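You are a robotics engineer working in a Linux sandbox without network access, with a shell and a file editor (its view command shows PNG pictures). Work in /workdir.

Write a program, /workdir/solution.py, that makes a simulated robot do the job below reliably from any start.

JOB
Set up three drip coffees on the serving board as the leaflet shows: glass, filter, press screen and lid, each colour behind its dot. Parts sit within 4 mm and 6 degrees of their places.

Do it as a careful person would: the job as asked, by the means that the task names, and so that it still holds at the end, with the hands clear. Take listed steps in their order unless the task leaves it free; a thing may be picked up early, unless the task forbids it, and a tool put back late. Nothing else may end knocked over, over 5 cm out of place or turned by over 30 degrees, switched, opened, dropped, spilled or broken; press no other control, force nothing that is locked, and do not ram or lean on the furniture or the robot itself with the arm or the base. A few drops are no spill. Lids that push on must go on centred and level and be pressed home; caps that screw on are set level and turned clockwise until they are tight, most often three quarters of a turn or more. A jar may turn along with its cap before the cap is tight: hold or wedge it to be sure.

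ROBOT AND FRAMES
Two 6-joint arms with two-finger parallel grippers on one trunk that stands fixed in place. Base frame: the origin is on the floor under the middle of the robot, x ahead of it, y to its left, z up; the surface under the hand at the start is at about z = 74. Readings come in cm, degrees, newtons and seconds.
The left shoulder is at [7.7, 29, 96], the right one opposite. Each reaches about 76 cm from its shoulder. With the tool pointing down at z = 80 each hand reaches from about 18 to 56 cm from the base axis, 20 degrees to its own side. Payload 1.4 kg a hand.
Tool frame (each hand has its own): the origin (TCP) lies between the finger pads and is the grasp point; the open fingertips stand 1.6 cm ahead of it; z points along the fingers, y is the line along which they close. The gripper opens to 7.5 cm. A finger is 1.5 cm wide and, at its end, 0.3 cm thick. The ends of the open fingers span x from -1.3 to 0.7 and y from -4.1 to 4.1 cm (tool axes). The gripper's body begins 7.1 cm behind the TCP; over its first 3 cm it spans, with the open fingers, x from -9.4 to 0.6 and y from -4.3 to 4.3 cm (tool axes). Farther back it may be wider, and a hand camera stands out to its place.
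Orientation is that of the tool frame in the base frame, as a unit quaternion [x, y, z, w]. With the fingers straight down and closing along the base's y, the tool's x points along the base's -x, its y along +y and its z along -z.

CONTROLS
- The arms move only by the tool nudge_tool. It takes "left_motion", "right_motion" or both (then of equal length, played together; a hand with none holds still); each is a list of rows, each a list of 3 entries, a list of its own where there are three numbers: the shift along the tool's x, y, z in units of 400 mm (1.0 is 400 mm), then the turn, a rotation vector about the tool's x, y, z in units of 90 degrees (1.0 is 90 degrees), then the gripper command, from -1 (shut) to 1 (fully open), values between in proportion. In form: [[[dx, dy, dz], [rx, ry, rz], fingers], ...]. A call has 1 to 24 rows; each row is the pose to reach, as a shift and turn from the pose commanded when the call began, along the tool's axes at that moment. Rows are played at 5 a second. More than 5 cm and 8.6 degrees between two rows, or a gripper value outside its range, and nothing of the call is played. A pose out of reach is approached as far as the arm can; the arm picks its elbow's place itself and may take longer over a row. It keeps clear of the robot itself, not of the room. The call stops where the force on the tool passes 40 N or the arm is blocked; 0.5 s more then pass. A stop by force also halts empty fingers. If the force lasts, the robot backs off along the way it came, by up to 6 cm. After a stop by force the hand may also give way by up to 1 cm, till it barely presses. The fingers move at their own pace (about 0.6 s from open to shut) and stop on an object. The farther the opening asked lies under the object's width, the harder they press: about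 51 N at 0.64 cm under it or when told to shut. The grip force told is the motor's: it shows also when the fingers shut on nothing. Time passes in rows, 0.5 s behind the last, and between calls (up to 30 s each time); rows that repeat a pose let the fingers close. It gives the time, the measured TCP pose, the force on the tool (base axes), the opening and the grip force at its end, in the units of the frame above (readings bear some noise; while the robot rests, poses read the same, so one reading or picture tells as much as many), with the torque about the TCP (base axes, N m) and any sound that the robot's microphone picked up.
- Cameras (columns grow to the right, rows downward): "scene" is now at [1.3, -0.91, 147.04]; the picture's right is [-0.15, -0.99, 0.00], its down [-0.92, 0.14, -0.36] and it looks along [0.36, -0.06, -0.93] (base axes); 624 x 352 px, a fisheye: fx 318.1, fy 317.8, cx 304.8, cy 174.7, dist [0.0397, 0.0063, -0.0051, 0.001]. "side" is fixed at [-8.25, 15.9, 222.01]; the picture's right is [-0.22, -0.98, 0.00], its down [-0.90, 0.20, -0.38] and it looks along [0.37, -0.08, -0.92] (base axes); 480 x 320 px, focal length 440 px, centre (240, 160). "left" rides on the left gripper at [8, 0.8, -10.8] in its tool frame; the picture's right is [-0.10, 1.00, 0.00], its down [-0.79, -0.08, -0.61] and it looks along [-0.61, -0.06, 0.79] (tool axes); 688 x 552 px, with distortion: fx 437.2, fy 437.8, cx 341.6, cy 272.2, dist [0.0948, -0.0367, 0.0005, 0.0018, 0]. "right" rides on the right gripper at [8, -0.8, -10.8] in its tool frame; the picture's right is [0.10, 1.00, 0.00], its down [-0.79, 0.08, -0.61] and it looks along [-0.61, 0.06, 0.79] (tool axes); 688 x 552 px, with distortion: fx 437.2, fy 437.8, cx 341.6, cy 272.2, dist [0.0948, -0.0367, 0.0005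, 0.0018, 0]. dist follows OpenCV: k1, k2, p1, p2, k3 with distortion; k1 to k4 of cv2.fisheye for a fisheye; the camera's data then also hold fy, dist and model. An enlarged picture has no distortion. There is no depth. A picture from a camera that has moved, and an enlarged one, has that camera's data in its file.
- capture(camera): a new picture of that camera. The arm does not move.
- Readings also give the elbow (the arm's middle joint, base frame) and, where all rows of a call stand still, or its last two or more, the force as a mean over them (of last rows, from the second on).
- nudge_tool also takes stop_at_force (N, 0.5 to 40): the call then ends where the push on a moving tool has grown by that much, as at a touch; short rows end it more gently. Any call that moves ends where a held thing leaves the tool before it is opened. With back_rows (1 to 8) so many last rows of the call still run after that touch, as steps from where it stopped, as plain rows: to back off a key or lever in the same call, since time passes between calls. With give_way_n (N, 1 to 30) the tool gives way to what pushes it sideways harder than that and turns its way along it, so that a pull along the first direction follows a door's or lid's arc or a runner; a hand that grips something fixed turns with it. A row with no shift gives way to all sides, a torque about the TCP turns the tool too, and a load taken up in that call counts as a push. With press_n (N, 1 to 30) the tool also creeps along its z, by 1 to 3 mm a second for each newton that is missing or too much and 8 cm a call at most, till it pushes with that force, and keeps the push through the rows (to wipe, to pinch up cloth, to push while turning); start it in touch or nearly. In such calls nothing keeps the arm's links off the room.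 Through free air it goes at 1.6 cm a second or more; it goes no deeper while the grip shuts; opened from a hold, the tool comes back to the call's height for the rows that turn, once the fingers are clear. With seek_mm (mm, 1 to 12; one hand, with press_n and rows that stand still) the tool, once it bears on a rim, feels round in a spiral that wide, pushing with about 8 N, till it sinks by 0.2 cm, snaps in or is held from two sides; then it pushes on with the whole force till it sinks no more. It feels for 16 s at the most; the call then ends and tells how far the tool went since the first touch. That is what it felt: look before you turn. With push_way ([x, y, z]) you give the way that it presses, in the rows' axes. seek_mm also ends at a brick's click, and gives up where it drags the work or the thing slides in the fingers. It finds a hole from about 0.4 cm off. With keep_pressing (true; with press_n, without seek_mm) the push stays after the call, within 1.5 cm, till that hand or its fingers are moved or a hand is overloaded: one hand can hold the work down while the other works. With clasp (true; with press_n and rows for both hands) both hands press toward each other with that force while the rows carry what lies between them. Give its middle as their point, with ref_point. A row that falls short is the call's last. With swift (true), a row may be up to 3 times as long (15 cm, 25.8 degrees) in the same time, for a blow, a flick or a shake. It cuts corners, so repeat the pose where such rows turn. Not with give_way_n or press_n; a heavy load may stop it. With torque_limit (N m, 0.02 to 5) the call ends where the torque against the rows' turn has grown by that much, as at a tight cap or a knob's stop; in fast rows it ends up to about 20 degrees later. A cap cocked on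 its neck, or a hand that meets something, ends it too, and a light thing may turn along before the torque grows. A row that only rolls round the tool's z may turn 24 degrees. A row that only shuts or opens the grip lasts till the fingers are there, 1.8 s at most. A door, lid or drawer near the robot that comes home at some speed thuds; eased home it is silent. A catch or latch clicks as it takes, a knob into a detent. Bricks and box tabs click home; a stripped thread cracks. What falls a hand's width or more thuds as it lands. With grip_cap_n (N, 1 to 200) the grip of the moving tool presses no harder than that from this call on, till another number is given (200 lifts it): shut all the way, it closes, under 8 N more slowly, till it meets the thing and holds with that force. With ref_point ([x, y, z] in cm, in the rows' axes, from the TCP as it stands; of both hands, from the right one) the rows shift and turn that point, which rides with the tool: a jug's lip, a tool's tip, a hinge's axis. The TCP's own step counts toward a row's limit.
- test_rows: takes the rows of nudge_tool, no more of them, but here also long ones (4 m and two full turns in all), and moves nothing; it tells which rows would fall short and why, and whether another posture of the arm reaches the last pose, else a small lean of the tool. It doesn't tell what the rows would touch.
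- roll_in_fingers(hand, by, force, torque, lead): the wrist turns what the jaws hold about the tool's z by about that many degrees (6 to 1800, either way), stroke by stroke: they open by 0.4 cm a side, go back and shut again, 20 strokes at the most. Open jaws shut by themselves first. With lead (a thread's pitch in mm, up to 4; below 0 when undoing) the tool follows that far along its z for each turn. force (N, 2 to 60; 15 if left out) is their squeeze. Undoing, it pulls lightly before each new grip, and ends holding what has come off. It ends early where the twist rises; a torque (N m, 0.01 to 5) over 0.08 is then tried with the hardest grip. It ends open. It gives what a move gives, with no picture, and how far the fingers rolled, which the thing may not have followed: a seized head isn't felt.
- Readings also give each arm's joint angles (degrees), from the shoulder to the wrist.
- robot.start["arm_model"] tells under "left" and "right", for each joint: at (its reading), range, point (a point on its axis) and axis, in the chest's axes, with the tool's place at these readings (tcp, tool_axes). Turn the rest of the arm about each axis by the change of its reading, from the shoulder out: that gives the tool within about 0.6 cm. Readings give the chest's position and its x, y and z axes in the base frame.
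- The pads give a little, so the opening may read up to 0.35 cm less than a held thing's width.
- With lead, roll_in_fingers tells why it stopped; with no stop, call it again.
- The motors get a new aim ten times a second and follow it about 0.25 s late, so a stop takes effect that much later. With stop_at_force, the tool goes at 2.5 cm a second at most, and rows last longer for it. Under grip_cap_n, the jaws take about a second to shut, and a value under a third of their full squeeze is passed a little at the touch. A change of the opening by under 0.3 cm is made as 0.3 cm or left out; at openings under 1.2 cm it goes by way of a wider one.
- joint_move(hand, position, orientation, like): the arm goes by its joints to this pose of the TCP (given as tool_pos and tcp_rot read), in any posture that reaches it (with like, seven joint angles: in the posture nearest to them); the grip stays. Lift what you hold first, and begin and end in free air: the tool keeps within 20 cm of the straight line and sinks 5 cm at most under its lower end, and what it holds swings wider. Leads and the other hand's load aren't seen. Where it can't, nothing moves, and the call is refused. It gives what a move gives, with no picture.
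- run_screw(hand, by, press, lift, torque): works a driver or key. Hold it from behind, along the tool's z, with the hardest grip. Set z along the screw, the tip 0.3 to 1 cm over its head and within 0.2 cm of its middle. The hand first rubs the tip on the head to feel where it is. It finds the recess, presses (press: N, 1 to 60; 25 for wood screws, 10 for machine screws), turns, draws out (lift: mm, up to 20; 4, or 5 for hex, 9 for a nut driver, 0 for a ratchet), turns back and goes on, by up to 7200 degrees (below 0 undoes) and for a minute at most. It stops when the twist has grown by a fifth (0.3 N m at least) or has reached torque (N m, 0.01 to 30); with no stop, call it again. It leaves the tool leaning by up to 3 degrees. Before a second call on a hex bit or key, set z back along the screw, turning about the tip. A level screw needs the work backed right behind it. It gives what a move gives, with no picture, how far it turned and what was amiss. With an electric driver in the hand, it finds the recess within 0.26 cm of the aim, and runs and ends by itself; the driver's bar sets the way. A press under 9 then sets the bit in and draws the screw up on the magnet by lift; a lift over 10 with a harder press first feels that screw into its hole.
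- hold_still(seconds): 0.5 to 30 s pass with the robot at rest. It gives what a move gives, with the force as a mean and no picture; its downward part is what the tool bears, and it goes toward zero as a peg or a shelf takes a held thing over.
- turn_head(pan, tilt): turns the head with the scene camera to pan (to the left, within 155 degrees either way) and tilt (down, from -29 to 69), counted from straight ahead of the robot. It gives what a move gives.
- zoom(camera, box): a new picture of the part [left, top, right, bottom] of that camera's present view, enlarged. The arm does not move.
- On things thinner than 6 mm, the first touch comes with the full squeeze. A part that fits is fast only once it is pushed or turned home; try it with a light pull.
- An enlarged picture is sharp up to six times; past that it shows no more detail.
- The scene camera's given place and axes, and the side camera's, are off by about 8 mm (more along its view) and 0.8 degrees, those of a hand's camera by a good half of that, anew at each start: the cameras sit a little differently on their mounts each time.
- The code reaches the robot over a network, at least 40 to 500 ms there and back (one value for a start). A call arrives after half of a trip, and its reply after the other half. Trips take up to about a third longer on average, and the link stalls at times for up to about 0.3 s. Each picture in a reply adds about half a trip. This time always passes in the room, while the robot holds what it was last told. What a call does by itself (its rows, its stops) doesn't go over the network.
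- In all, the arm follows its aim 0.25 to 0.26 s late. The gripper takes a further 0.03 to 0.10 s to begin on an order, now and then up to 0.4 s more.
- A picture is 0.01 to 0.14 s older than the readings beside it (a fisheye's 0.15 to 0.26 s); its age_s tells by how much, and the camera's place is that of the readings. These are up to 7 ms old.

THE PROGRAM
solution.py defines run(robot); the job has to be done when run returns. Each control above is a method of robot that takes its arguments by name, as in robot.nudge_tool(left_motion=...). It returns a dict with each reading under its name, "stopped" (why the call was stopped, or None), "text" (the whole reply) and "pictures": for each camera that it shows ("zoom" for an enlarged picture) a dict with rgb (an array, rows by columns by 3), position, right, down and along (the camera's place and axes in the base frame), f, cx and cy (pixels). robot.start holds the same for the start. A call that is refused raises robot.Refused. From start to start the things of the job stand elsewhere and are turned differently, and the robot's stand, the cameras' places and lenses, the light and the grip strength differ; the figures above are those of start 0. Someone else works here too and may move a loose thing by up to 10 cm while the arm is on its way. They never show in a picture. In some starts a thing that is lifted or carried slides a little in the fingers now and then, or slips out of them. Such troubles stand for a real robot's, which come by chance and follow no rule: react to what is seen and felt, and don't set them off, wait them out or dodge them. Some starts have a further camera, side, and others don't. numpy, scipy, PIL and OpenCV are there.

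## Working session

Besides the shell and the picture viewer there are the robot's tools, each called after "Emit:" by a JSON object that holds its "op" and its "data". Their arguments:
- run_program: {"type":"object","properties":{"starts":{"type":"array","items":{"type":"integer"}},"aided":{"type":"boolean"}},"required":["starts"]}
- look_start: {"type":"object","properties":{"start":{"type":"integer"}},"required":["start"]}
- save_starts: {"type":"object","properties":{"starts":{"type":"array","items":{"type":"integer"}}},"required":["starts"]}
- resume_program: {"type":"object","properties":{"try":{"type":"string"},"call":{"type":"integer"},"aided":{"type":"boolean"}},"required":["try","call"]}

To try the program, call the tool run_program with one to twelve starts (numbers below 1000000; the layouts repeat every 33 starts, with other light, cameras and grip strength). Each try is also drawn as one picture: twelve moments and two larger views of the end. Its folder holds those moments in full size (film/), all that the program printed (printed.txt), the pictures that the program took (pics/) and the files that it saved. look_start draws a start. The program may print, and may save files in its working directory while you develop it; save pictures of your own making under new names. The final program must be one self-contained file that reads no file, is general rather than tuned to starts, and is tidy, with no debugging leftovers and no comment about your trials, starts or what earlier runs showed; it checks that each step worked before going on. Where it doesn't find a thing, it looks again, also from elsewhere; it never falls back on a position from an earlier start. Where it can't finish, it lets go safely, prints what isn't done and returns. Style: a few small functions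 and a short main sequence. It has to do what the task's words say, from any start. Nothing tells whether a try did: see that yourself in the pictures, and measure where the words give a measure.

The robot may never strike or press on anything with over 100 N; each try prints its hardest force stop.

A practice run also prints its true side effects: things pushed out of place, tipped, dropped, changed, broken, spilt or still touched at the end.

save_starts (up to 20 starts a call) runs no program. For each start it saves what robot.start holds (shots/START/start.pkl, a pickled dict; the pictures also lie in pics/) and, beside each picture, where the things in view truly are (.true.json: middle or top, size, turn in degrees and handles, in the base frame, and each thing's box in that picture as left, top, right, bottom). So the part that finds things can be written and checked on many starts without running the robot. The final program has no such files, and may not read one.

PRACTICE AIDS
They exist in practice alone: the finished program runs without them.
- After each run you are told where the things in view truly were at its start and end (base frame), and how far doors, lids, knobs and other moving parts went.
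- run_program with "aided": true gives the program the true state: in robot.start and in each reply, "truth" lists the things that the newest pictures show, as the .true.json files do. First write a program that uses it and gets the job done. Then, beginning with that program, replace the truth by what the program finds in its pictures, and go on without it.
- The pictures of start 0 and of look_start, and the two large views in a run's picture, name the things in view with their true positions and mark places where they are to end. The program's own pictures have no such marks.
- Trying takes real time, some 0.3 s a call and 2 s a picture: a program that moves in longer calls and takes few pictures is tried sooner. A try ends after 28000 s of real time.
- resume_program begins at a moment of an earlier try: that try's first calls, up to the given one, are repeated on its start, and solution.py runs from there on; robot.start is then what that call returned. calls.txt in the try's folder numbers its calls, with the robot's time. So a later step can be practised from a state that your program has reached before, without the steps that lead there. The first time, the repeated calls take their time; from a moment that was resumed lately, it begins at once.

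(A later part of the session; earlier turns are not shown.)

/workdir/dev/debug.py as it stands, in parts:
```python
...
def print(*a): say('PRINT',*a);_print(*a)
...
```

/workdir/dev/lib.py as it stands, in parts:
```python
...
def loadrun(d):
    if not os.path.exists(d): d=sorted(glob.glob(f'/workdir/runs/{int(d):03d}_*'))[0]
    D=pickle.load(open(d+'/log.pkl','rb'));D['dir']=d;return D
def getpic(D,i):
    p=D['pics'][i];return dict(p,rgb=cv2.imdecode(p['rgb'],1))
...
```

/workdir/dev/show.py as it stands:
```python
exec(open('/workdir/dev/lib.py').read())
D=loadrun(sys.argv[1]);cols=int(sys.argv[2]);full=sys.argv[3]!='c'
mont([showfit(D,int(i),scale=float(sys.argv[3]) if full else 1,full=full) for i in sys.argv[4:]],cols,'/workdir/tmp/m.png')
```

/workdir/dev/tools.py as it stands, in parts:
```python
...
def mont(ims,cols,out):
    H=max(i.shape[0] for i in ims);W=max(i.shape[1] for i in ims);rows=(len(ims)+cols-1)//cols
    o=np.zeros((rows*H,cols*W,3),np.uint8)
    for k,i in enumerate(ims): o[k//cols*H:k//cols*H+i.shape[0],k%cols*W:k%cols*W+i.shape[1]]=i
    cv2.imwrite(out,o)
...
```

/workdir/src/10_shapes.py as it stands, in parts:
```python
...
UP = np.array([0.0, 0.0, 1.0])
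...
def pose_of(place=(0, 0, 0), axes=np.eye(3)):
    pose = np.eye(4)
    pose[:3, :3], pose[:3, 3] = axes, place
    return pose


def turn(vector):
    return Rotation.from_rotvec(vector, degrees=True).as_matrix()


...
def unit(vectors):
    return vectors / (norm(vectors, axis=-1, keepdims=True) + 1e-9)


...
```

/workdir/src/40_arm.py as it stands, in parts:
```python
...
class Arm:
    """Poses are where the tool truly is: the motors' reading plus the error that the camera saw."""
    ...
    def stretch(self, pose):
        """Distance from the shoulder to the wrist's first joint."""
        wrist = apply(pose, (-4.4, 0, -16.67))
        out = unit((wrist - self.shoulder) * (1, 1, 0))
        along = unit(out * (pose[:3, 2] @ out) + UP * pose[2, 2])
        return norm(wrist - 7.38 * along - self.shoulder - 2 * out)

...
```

```bash
cd /workdir && grep -E "TAKE|PUT|release|placed|PRINT" runs/010_start30/out.txt runs/010_start10/out.txt runs/010_start5/out.txt -h| cut -c1-150; grep -v "err \[" runs/010_start30/out.txt | sed -n 1,62p | cut -c1-130
```

```text
TAKE right glass  [37.33 11.86 73.99] tilt 27 head 53
PUT [ 54.66 -13.74  75.2 ] head 18
  at release [0.05 0.06 0.22] [-0.2 -0.2  0. ]
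  placed [ 0.19  0.13 -0.04] [ 0.1 -0.   0. ]
TAKE left glass  [39.07 20.33 74.  ] tilt 30 head -16
PUT [54.71 -3.24 75.2 ] head -34
  at release [ 0.54 -0.34 -0.15] [ 0.3  1.1 -0. ]
  at release [ 0.03 -0.01  0.48] [-1.1 -1.4  0. ]
  at release [ 0.39 -0.21  0.09] [-0.2 -0.4  0. ]
PRINT Looking again: the glass does not go into its place.
TAKE left glass  [39.02 20.25 73.99] tilt 30 head -16
PUT [54.71 -3.24 75.2 ] head -34
  at release [ 0.03 -0.04  0.18] [0.5 0.3 0. ]
  placed [ 0.09 -0.08 -0.03] [-0.  -0.1  0. ]
TAKE left glass  [61.21 18.38 74.  ] tilt 27 head -12
PUT [54.75  7.26 75.2 ] head -25
  at release [0.16 0.1  0.18] [-0.  -0.2  0. ]
  placed [ 0.24  0.06 -0.07] [-0.2 -0.2 -0. ]
TAKE left filter blue [58.39 46.02 74.  ] tilt 45 head 17
PUT [ 54.66 -13.74  82.1 ] head -42
  at release [-0.32  0.48  0.93] [-0.7 -1.4  0. ]
  at release [ 0.19 -0.33  0.35] [-0.2 -1.6  0. ]
  at release [-0.03  0.31  0.63] [-0.3 -0.8  0. ]
PRINT Looking again: the filter does not go into its place.
TAKE left filter blue [58.47 46.23 74.  ] tilt 45 head 17
PUT [ 54.66 -13.74  82.1 ] head -42
  at release [-0.15  0.43  0.71] [-0.3 -0.8  0. ]
  at release [ 0.12 -0.12  0.18] [1.1 0.5 0. ]
  placed [-0.53  0.51  0.5 ] [0.7 0.3 0. ]
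PRINT Looking again: the filter sits askew.
TAKE left filter yellow [65.4  28.56 74.  ] tilt 33 head -1
PUT [54.71 -3.24 82.1 ] head -34
  at release [0.06 0.14 0.04] [ 0.4 -0.2  0. ]
  placed [ 0.27 -0.11 -0.07] [-0.1 -0.2  0. ]
TAKE left filter red [40.11 32.99 74.  ] tilt 27 head 5
PUT [54.75  7.26 82.1 ] head -25
  at release [-0.13  0.13  0.08] [-0.9  0.3 -0. ]
  placed [ 0.04  0.17 -0.07] [ 0.3  0.5 -0. ]
PRINT Looking again: no filter is found within reach.
PRINT Not done: [('screen', ''), ('lid', 'red'), ('screen', ''), ('lid', 'yellow'), ('filter', 'blue'), ('screen', ''), ('lid', 'blue')]
TAKE right glass  [41.33 14.7  74.  ] tilt 27 head 52
PUT [ 49.2  -18.43  75.2 ] head 15
  at release [0.1  0.04 0.08] [-0.6  1.1  0. ]
  placed [ 0.22  0.09 -0.02] [ 0.1 -0.1 -0. ]
TAKE left glass  [45.09 24.65 74.  ] tilt 27 head -8
PUT [49.15 -7.93 75.2 ] head -41
  at release [0.08 0.18 0.12] [-0.1  0.   0. ]
  placed [ 0.08  0.17 -0.02] [ 0.1 -0.  -0. ]
TAKE left glass  [56.92 12.89 74.  ] tilt 27 head -19
PUT [49.11  2.57 75.2 ] head -32
  at release [0.09 0.18 0.  ] [0.6 0.6 0. ]
  placed [ 0.06  0.2  -0.02] [0.1 0.  0. ]
TAKE left filter blue [67.02 31.05 74.  ] tilt 45 head -11
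PRINT Looking again: the filter is not where it was.
TAKE left filter yellow [54.46 23.98 74.  ] tilt 30 head -7
PUT [49.15 -7.93 82.1 ] head -41
  at release [-0.24  0.35  0.1 ] [ 0.1 -0.9 -0. ]
  at release [-0.19  0.19  0.3 ] [-0.  -0.8 -0. ]
  placed [ 0.02 -0.13 -0.2 ] [-0.5 -1.6 -0. ]
TAKE left filter red [32.47 29.12 74.  ] tilt 27 head -2
PUT [49.11  2.57 82.1 ] head -32
  at release [ 0.17 -0.12 -0.1 ] [-0.9 -1.5 -0. ]
  placed [-0.01 -0.08 -0.2 ] [ 0.2 -0.6 -0. ]
PRINT Looking again: no filter is found within reach.
PRINT Looking again: no filter is found within reach.
PRINT Not done: [('screen', ''), ('lid', 'red'), ('screen', ''), ('lid', 'yellow'), ('filter', 'blue'), ('screen', ''), ('lid', 'blue')]
TAKE right glass  [40.   16.1  73.99] tilt 27 head 54
PUT [54.49 -3.18 75.2 ] head 29
  at release [0.13 0.02 0.25] [ 0.2 -0.2  0. ]
  placed [ 0.18  0.07 -0.06] [-0. -0. -0.]
TAKE left glass  [53.43 31.41 74.  ] tilt 27 head 2
PUT [54.5   7.32 75.2 ] head -25
  at release [0.05 0.13 0.04] [ 0.5  0.7 -0. ]
  placed [ 0.09  0.1  -0.04] [-0.   0.2 -0. ]
TAKE left glass  [64.84 29.11 74.  ] tilt 30 head -1
PUT [54.51 17.82 75.2 ] head -14
  at release [ 0.43 -0.18  0.27] [-1.6 -2.4  0. ]
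  at release [ 0.05 -0.1   0.14] [ 0.4  1.8 -0. ]
  placed [ 0.09 -0.13 -0.04] [ 0.  -0.1  0. ]
TAKE left filter yellow [54.85 41.78 74.  ] tilt 27 head 14
PUT [54.5   7.32 82.1 ] head -25
  at release [-0.13  0.14  0.1 ] [ 0.2 -0.7  0. ]
  placed [-0.02  0.11 -0.11] [ 0.2 -0.3  0. ]
TAKE left filter blue [72.42 48.85 74.  ] tilt 51 head 16
PUT [54.49 -3.18 82.1 ] head -10
    part = put(arm, plan.goal, plan.release, base, self.things)
    say('PUT',seat[:3,3],'head %.0f'%bearing(release[:3,2]));p=_put(arm,seat,release,*a)
    arm.move(*route(arm, shifted(carrying_pose(arm, release, seat, hover), 2 * backward(release)), things))
  1 t2 l rows 9 [22.01 47.97 98.01] F [0.6 2.2 0.8] gap 7.51 0.0  
      fit0 find_board board share 0.84 n 675 [ 0.46  0.06 -0.73] [-0.1 -0.1 -0.2]
      fit1 calibrate fingers share 0.69 n 106 [-0.59  0.15  0.2 ] [ 0.1 -0.6 -0.2]
      fit2 calibrate fingers share 0.68 n 106 [ 0.1  -0.19  0.05] [ 0.3  0.1 -0. ]
TAKE right glass  [37.33 11.86 73.99] tilt 27 head 53
 13 t23 r rows 23 [35.23  9.12 85.75] F [0.9 0.8 0.4] gap 7.51 0.0  
      fit3 sight glass share 0.65 n 253 [-0.19  1.7   1.15] [ 1.3 -2.2 -1.5]
 15 t26 r rows 6 [36.22 12.79 81.45] F [0.6 0.5 0.9] gap 7.51 0.1  
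      fit4 sight glass share 0.60 n 253 [ 0.22 -0.06  0.11] [-0.   0.1 -0. ]
 17 t28 r rows 2 [36.46 12.81 80.76] F [-0.2  1.   0.6] gap 7.51 0.1  
 18 t29 r rows 2 [36.53 12.78 80.71] F [-0.6 -1.  -1. ] gap 7.51 0.1  
 19 t30 r rows 2 [36.52 12.86 80.79] F [-1.  -0.1 -1.2] gap 7.51 0.1  
 20 t32 r rows 5 [36.57 12.95 80.9 ] F [2.4 2.6 1.7] gap 5.56 20.1  
 21 t34 r rows 5 [36.45 12.72 83.59] F [ 0.4  0.1 -2.6] gap 5.56 20.2  
PUT [ 54.66 -13.74  75.2 ] head 18
 22 t38 r rows 14 [ 52.42 -14.39  85.47] F [ 2.5  1.2 -0.1] gap 5.56 19.7  
      fit5 watch_hold glass share 0.51 n 167 [-0.2  -0.05  0.17] [ 0.3 -1.2  8.4]
      fit6 sight board share 0.81 n 327 [-0.19  0.64  0.38] [-1.  -2.4  3.7]
 24 t40 r rows 4 [ 54.4  -13.07  83.53] F [-5.1 -1.5 -1. ] gap 5.56 19.9  
      fit7 watch_hold glass share 0.57 n 167 [-0.01 -0.01  0.01] [-0.  -0.  -0.3]
      fit8 sight board share 0.81 n 295 [ 0.02  0.05 -0.01] [ 0.  -0.1  0. ]
 26 t42 r rows 2 [ 54.64 -12.96  82.61] F [ 2.2  0.6 -0.5] gap 5.56 20.2  
 27 t44 r rows 4 [ 54.64 -13.11  81.55] F [2.6 1.6 4.5] gap 5.56 19.6  
      fit9 watch_hold glass share 0.50 n 168 [ 0.06  0.02 -0.02] [ 0.  -0.1 -2.8]
      fit10 sight board share 0.75 n 293 [ 0.08 -0.13 -0.03] [-0.   0.1 -0.3]
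  at release [0.05 0.06 0.22] [-0.2 -0.2  0. ]
 29 t46 r rows 5 [ 54.69 -13.04  81.42] F [-2.8 -0.9 -0.2] gap 7.51 0.1  
 30 t48 r rows 8 [ 50.99 -14.25  85.7 ] F [ 3.1  0.8 -1.2] gap 7.51 0.0  
      fit11 sight board share 0.75 n 423 [-0.04 -0.01  0.09] [-0.1  0.   0. ]
      fit12 put glass share 0.69 n 253 [ 0.15  0.07 -0.26] [ 0.3  0.2 -0. ]
  placed [ 0.19  0.13 -0.04] [ 0.1 -0.   0. ]
 33 t54 r rows 21 [ 22.11 -47.65  98.45] F [-0.9  0.6 -1.2] gap 7.51 0.0  
TAKE left glass  [39.07 20.33 74.  ] tilt 30 head -16
 34 t58 l rows 14 [35.67 21.26 85.78] F [-1.2  0.2  0.5] gap 7.51 0.0  
      fit13 sight glass share 0.54 n 253 [-0.12  0.22  0.01] [ 1.   0.3 -0.1]
 36 t60 l rows 6 [38.46 20.6  80.43] F [ 0.6 -0.4  0.5] gap 7.51 0.0  
      fit14 sight glass share 0.44 n 253 [-0.1   0.09 -0.01] [-0.  -0.2  0. ]
 38 t62 l rows 2 [38.24 20.51 79.7 ] F [-0.7  0.6  1.5] gap 7.51 0.0  
 39 t63 l rows 2 [38.5  20.62 79.64] F [-4.6  0.4  2.1] gap 7.51 0.2  
 40 t64 l rows 2 [38.4  20.56 79.71] F [ 0.3  0.3 -1.4] gap 7.51 0.1  
 41 t67 l rows 5 [38.32 20.57 79.73] F [ 0.  -0.3  0.4] gap 5.48 20.9  
 42 t69 l rows 5 [38.02 20.63 82.53] F [ 0.2  0.4 -2.3] gap 5.48 20.6  
PUT [54.71 -3.24 75.2 ] head -34
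 43 t72 l rows 12 [52.46 -1.67 85.7 ] F [-4.3  2.5 -1.4] gap 5.48 20.7  
      fit15 watch_hold glass share 0.49 n 168 [-0.09  0.02  0.09] [-0.5 -0.7 -4.3]
      fit16 sight board share 0.67 n 296 [0.16 0.15 0.29] [ 0.4 -0.4 -1.8]
 45 t74 l rows 4 [54.51 -3.04 83.25] F [-3.1  1.9 -1. ] gap 5.48 20.5  
      fit17 watch_hold glass share 0.53 n 167 [-0.03  0.03  0.07] [-0.4 -0.5 -7.9]
      fit18 sight board share 0.60 n 231 [0.05 0.13 0.04] [0.  0.  0.3]
 47 t76 l rows 2 [54.51 -2.92 82.43] F [ 4.1 -3.6  0.3] gap 5.48 20.8  
 48 t77 l rows 2 [54.75 -2.76 82.29] F [ 9.5 -5.8 -1.8] gap 5.48 20.1  
 49 t78 l rows 2 [54.54 -2.77 82.3 ] F [ 9.1 -6.5 -1.3] gap 5.48 20.4  
 50 t80 l rows 4 [54.57 -2.83 81.26] F [ 5.1 -3.7  4.9] gap 5.48 20.3  
      fit19 watch_hold glass share 0.44 n 181 [ 0.47 -0.55 -0.36] [0.  1.2 0.2]
      fit20 sight board share 0.59 n 253 [-0.06 -0.14 -0.06] [-0.2  0.  -0.3]
  at release [ 0.54 -0.34 -0.15] [ 0.3  1.1 -0. ]
 52 t82 l rows 5 [54.69 -2.91 84.51] F [-2.9  1.9 -1.3] gap 5.48 20.5  
      fit21 watch_hold glass share 0.50 n 165 [-0.49  0.55  0.36] [-0.1 -1.1 -6. ]
      fit22 sight board share 0.60 n 238 [-0.01  0.05  0.11] [ 0.1 -0.1  0.2]
 54 t84 l rows 2 [54.46 -2.88 83.07] F [ 4.5 -2.3 -2.2] gap 5.48 20.7  
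      fit23 watch_hold glass share 0.51 n 172 [ 0.11 -0.08 -0.22] [1.1 1.4 0. ]
      fit24 sight board share 0.65 n 237 [-0.01 -0.13 -0.02] [-0.1  0.  -0.2]
```

```bash
cd /workdir && cat > tmp/t2.py <<'E'
exec(open('/workdir/dev/lib.py').read())
D=loadrun('runs/010_start5');e=[e for e in D['log'] if e['name']=='nudge_tool'][-1];print(e['text'][:420],[k for k in e if 'left' not in k and 'right' not in k]);print(np.array([r[0] for r in e['args']['left_motion']])[:8]*40)
P=lambda e,h:pose_of(e[h+'_tool_pos'],Rotation.from_quat(e[h+'_tcp_rot']).as_matrix())
import types
print('stretch',Arm(types.SimpleNamespace(start=e),'left').stretch(P(e,'left')))
for run in('runs/010_start30','runs/010_start5','runs/010_start10'):
  D=loadrun(run);rd={};cmd={};R=[];prev={}
  for e in D['log']:
    if e['name']=='nudge_tool':
        h='left' if 'left_motion' in e['args'] else 'right';r=e['args'][h+'_motion'][-1]
        if h in rd:
            s=pose_of(np.array(r[0])*40,turn(np.array(r[1])*90));want=rd[h]@s;now=P(e,h);u=unit(now[:3,2]*[1,1,0]);B=np.array([u,np.cross(UP,u),UP])
            R.append([norm(s[:3,3]),*(B@(now-want)[:3,3]),*(B@(want-rd[h])[:3,3]),B[0]@e[h+'_ft_force'],e['t']-tl,e['n']])
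        rd[h]=P(e,h)
    if 't' in e: tl=e['t']
  R=np.array(R)
  for lo,hi in((0,.01),(.01,.5),(.5,2.2),(2.2,7),(7,99)):
      m=(R[:,0]>=lo)&(R[:,0]<hi);print(run,lo,m.sum(),'rms',np.sqrt((R[m,1:4]**2).mean(0)),'mean',R[m,1:4].mean(0),'dur',np.median(R[m,8]).round(1))
  if '30' in run: print(R[(R[:,9]>140)&(R[:,9]<185)])
E
python3 tmp/t2.py; python3 dev/show.py runs/010_start30 4 c 17 19 21 23 $(grep -A40 "PUT \[ 54.66 -13.74  82.1" runs/010_start30/out.txt | grep -o "fit[0-9]* sight" | head -4 | tr -dc '0-9\n')
```

```text
t: 178.5
left_tool_pos: [70.8, 48.18, 93.61]
left_tcp_rot: [-0.169, 0.882, 0.07, 0.435]
left_ft_force: [7.1, 2.2, -0.7]
left_wrist_torque: [-0.04, 0.05, 0.02]
left_finger_gap: 5.47
left_finger_force: 17.3
left_joint angles: [-15.0, 68.4, 0.0, 21.5, 38.0, 94.0, 4.7]
left_elbow: [31.6, 36.9, 105.71]
left hand out of reach, approached as far as the arm can: row 4 (row 4: the arm is stretched; short by 0.8 cm and 0.0 deg ['stopped', 'text', 't', 'chest position', 'chest axes', 'head pan, tilt', 'n', 'name', 'args']
[[ -2.59  -0.05  -2.36]
 [ -5.19  -0.11  -4.72]
 [ -7.78  -0.16  -7.09]
 [-10.38  -0.22  -9.45]
 [ -9.75  -2.46 -10.16]
 [ -8.52  -4.61 -11.65]
 [ -7.28  -6.76 -13.15]
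 [ -6.04  -8.91 -14.64]]
stretch 51.49455351469645
runs/010_start30 0 20 rms [0.1  0.04 0.1 ] mean [0.04 0.01 0.01] dur 2.7
runs/010_start30 0.01 31 rms [0.2  0.05 0.11] mean [-0.07  0.01 -0.01] dur 1.1
runs/010_start30 0.5 51 rms [0.34 0.09 0.33] mean [-0.19  0.03 -0.02] dur 1.6
runs/010_start30 2.2 47 rms [0.45 0.07 1.  ] mean [ 0.1  -0.02 -0.37] dur 2.3
runs/010_start30 7 23 rms [0.22 0.14 0.15] mean [-0.02 -0.01  0.04] dur 4.8
[[  6.68   0.06  -0.06   0.08   3.15   0.8   -5.83  -2.44   2.9  141.  ]
 [  0.78  -0.04  -0.02   0.03  -0.37   0.18  -0.66   3.36   1.7  143.  ]
 [  0.    -0.08   0.09  -0.09   0.    -0.     0.    -2.23   2.7  144.  ]
 [  3.    -0.17  -0.04  -0.33   0.     0.     3.    -0.11   1.7  145.  ]
 [ 59.1   -0.02   0.02  -0.12  36.46 -45.49   9.68 -13.82   5.5  146.  ]
 [  0.12  -0.03   0.    -0.02   0.02  -0.02   0.12  -5.65   0.9  147.  ]
 [  3.31  -0.32  -0.13   0.27   2.23   0.42  -2.41  -3.68   2.6  149.  ]
 [  0.5   -0.48   0.01   0.17   0.4    0.03  -0.3    0.85   1.5  151.  ]
 [  0.47  -0.41  -0.03   0.03   0.45   0.01  -0.11  -4.71   1.7  153.  ]
 [  0.43  -0.47   0.07   0.13   0.4   -0.02  -0.14  -6.23   1.5  155.  ]
 [  0.53  -0.42   0.27   0.16   0.43  -0.29  -0.11  -2.62   1.5  157.  ]
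 [  0.96  -0.6    0.15   0.1    0.45  -0.19  -0.83   5.52   0.9  158.  ]
 [  0.62  -0.56   0.12   0.13   0.6   -0.15  -0.1   -0.98   0.9  159.  ]
 [  0.59  -0.57   0.07  -0.02   0.56  -0.12  -0.13  -2.77   0.9  160.  ]
 [  1.05  -0.32  -0.     0.67   0.57  -0.07  -0.88  -7.83   1.2  161.  ]
 [  3.26   0.8   -0.06  -2.47  -1.     0.02   3.1    2.88   1.7  163.  ]
 [  0.97  -0.95   0.07  -0.14   0.95  -0.07   0.14   2.04   1.8  165.  ]
 [  0.95  -0.86   0.07   0.19   0.94  -0.05   0.14  -2.49   1.7  167.  ]
 [  0.75  -0.01   0.03   0.04   0.34   0.01  -0.67  -0.19   1.7  169.  ]
 [  0.95   0.37   0.03   0.25   0.03   0.07  -0.94   4.92   1.3  170.  ]
 [  3.44   1.04  -0.08  -2.59  -1.51   0.01   3.1    0.04   1.7  172.  ]
 [  0.9   -0.65  -0.05  -0.6    0.65   0.06   0.61   0.34   1.8  174.  ]
 [  0.89  -0.66  -0.05  -0.59   0.66   0.05   0.6    1.13   1.4  176.  ]
 [  0.88  -0.59  -0.04  -0.25   0.65   0.06   0.59  -6.9    1.6  178.  ]
 [  0.49  -0.13  -0.    -0.14  -0.03   0.16   0.46  -1.38   1.8  180.  ]
 [  0.61  -0.26  -0.     0.56   0.28  -0.08  -0.54  -0.64   1.5  182.  ]
 [  0.64  -0.31   0.01   0.3    0.29  -0.02  -0.58  -2.99   1.1  183.  ]
 [  0.43  -0.34   0.05   0.17   0.31  -0.02  -0.3   -2.5    1.1  184.  ]]
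runs/010_start5 0 9 rms [0.09 0.06 0.11] mean [ 0.05 -0.04  0.04] dur 2.9
runs/010_start5 0.01 13 rms [0.1  0.05 0.15] mean [-0.01 -0.02 -0.06] dur 1.0
runs/010_start5 0.5 18 rms [0.09 0.07 0.16] mean [-0.    0.02  0.04] dur 1.4
runs/010_start5 2.2 18 rms [0.17 0.08 0.24] mean [-0.02  0.04 -0.08] dur 2.1
runs/010_start5 7 12 rms [10.18 12.01  0.46] mean [2.93 3.49 0.15] dur 4.2
runs/010_start10 0 12 rms [0.04 0.04 0.06] mean [ 0.02  0.02 -0.01] dur 3.0
runs/010_start10 0.01 18 rms [0.08 0.06 0.09] mean [ 0.02 -0.01 -0.03] dur 1.2
runs/010_start10 0.5 18 rms [0.06 0.05 0.13] mean [-0.02 -0.01  0.05] dur 1.8
runs/010_start10 2.2 23 rms [0.13 0.06 0.16] mean [ 0.   -0.01 -0.05] dur 2.6
runs/010_start10 7 15 rms [0.16 0.18 0.21] mean [-0.04  0.04  0.02] dur 4.8
```

View /workdir/tmp/m.png

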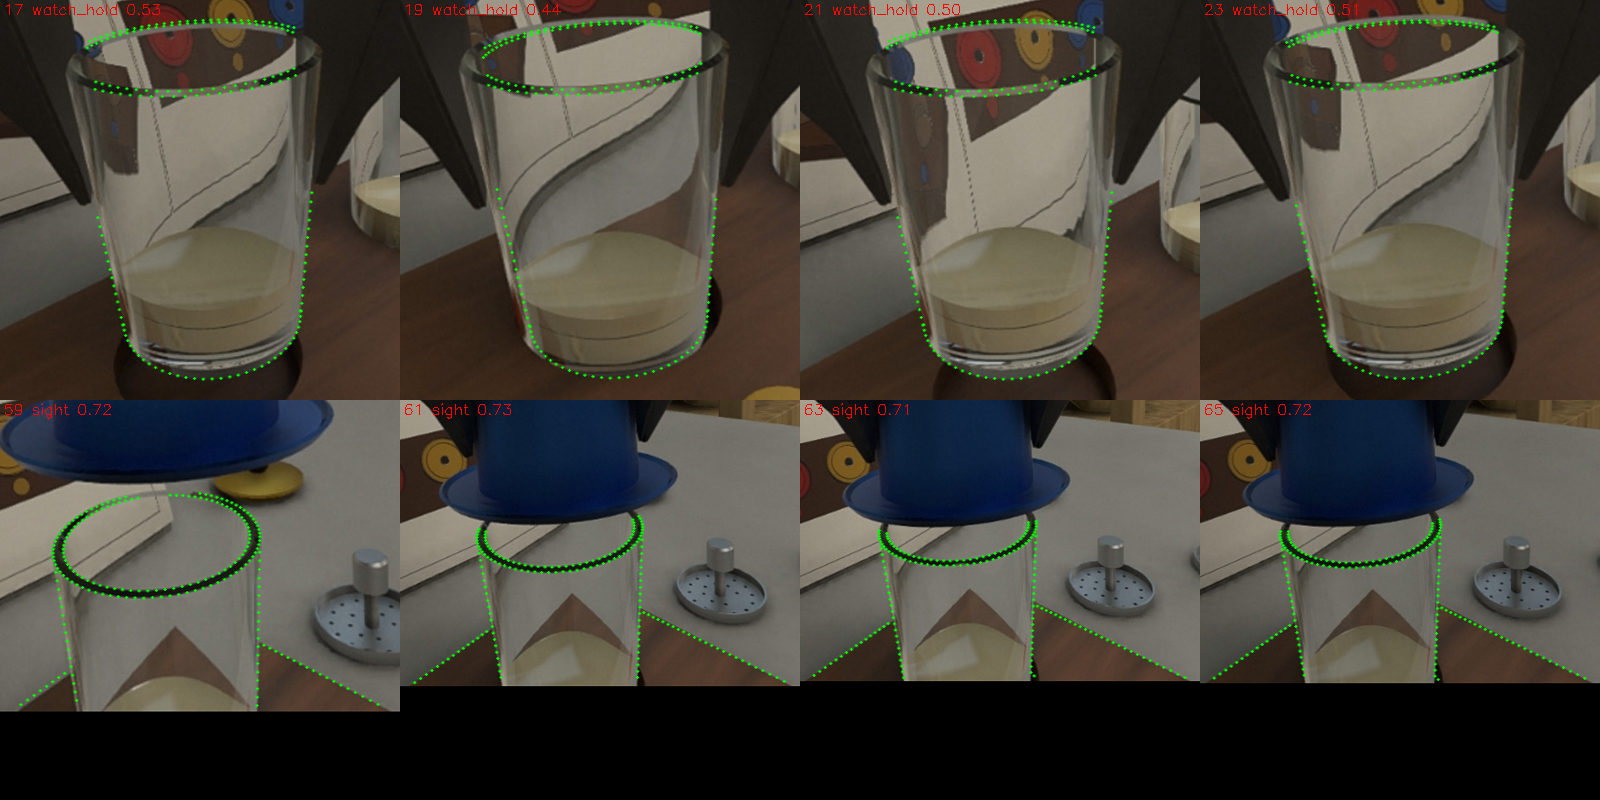

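```bash
cd /workdir && cat > tmp/v.py <<'E'
exec(open('dev/lib.py').read())
D=loadrun('runs/010_start30');Z=[i for i,p in enumerate(D['pics']) if p['rgb'] is not None and 'dist' not in p]
D2=loadrun('runs/010_start10');Z2=[i for i,p in enumerate(D2['pics']) if 'dist' not in p]
ims=[getpic(D,Z[k])['rgb'][:,:,::-1] for k in(11,-1)]+[getpic(D2,Z2[k])['rgb'][:,:,::-1] for k in(-3,)]
mont(ims,3,'tmp/m.png')
E
python3 tmp/v.py
```

```text
(no output)
```

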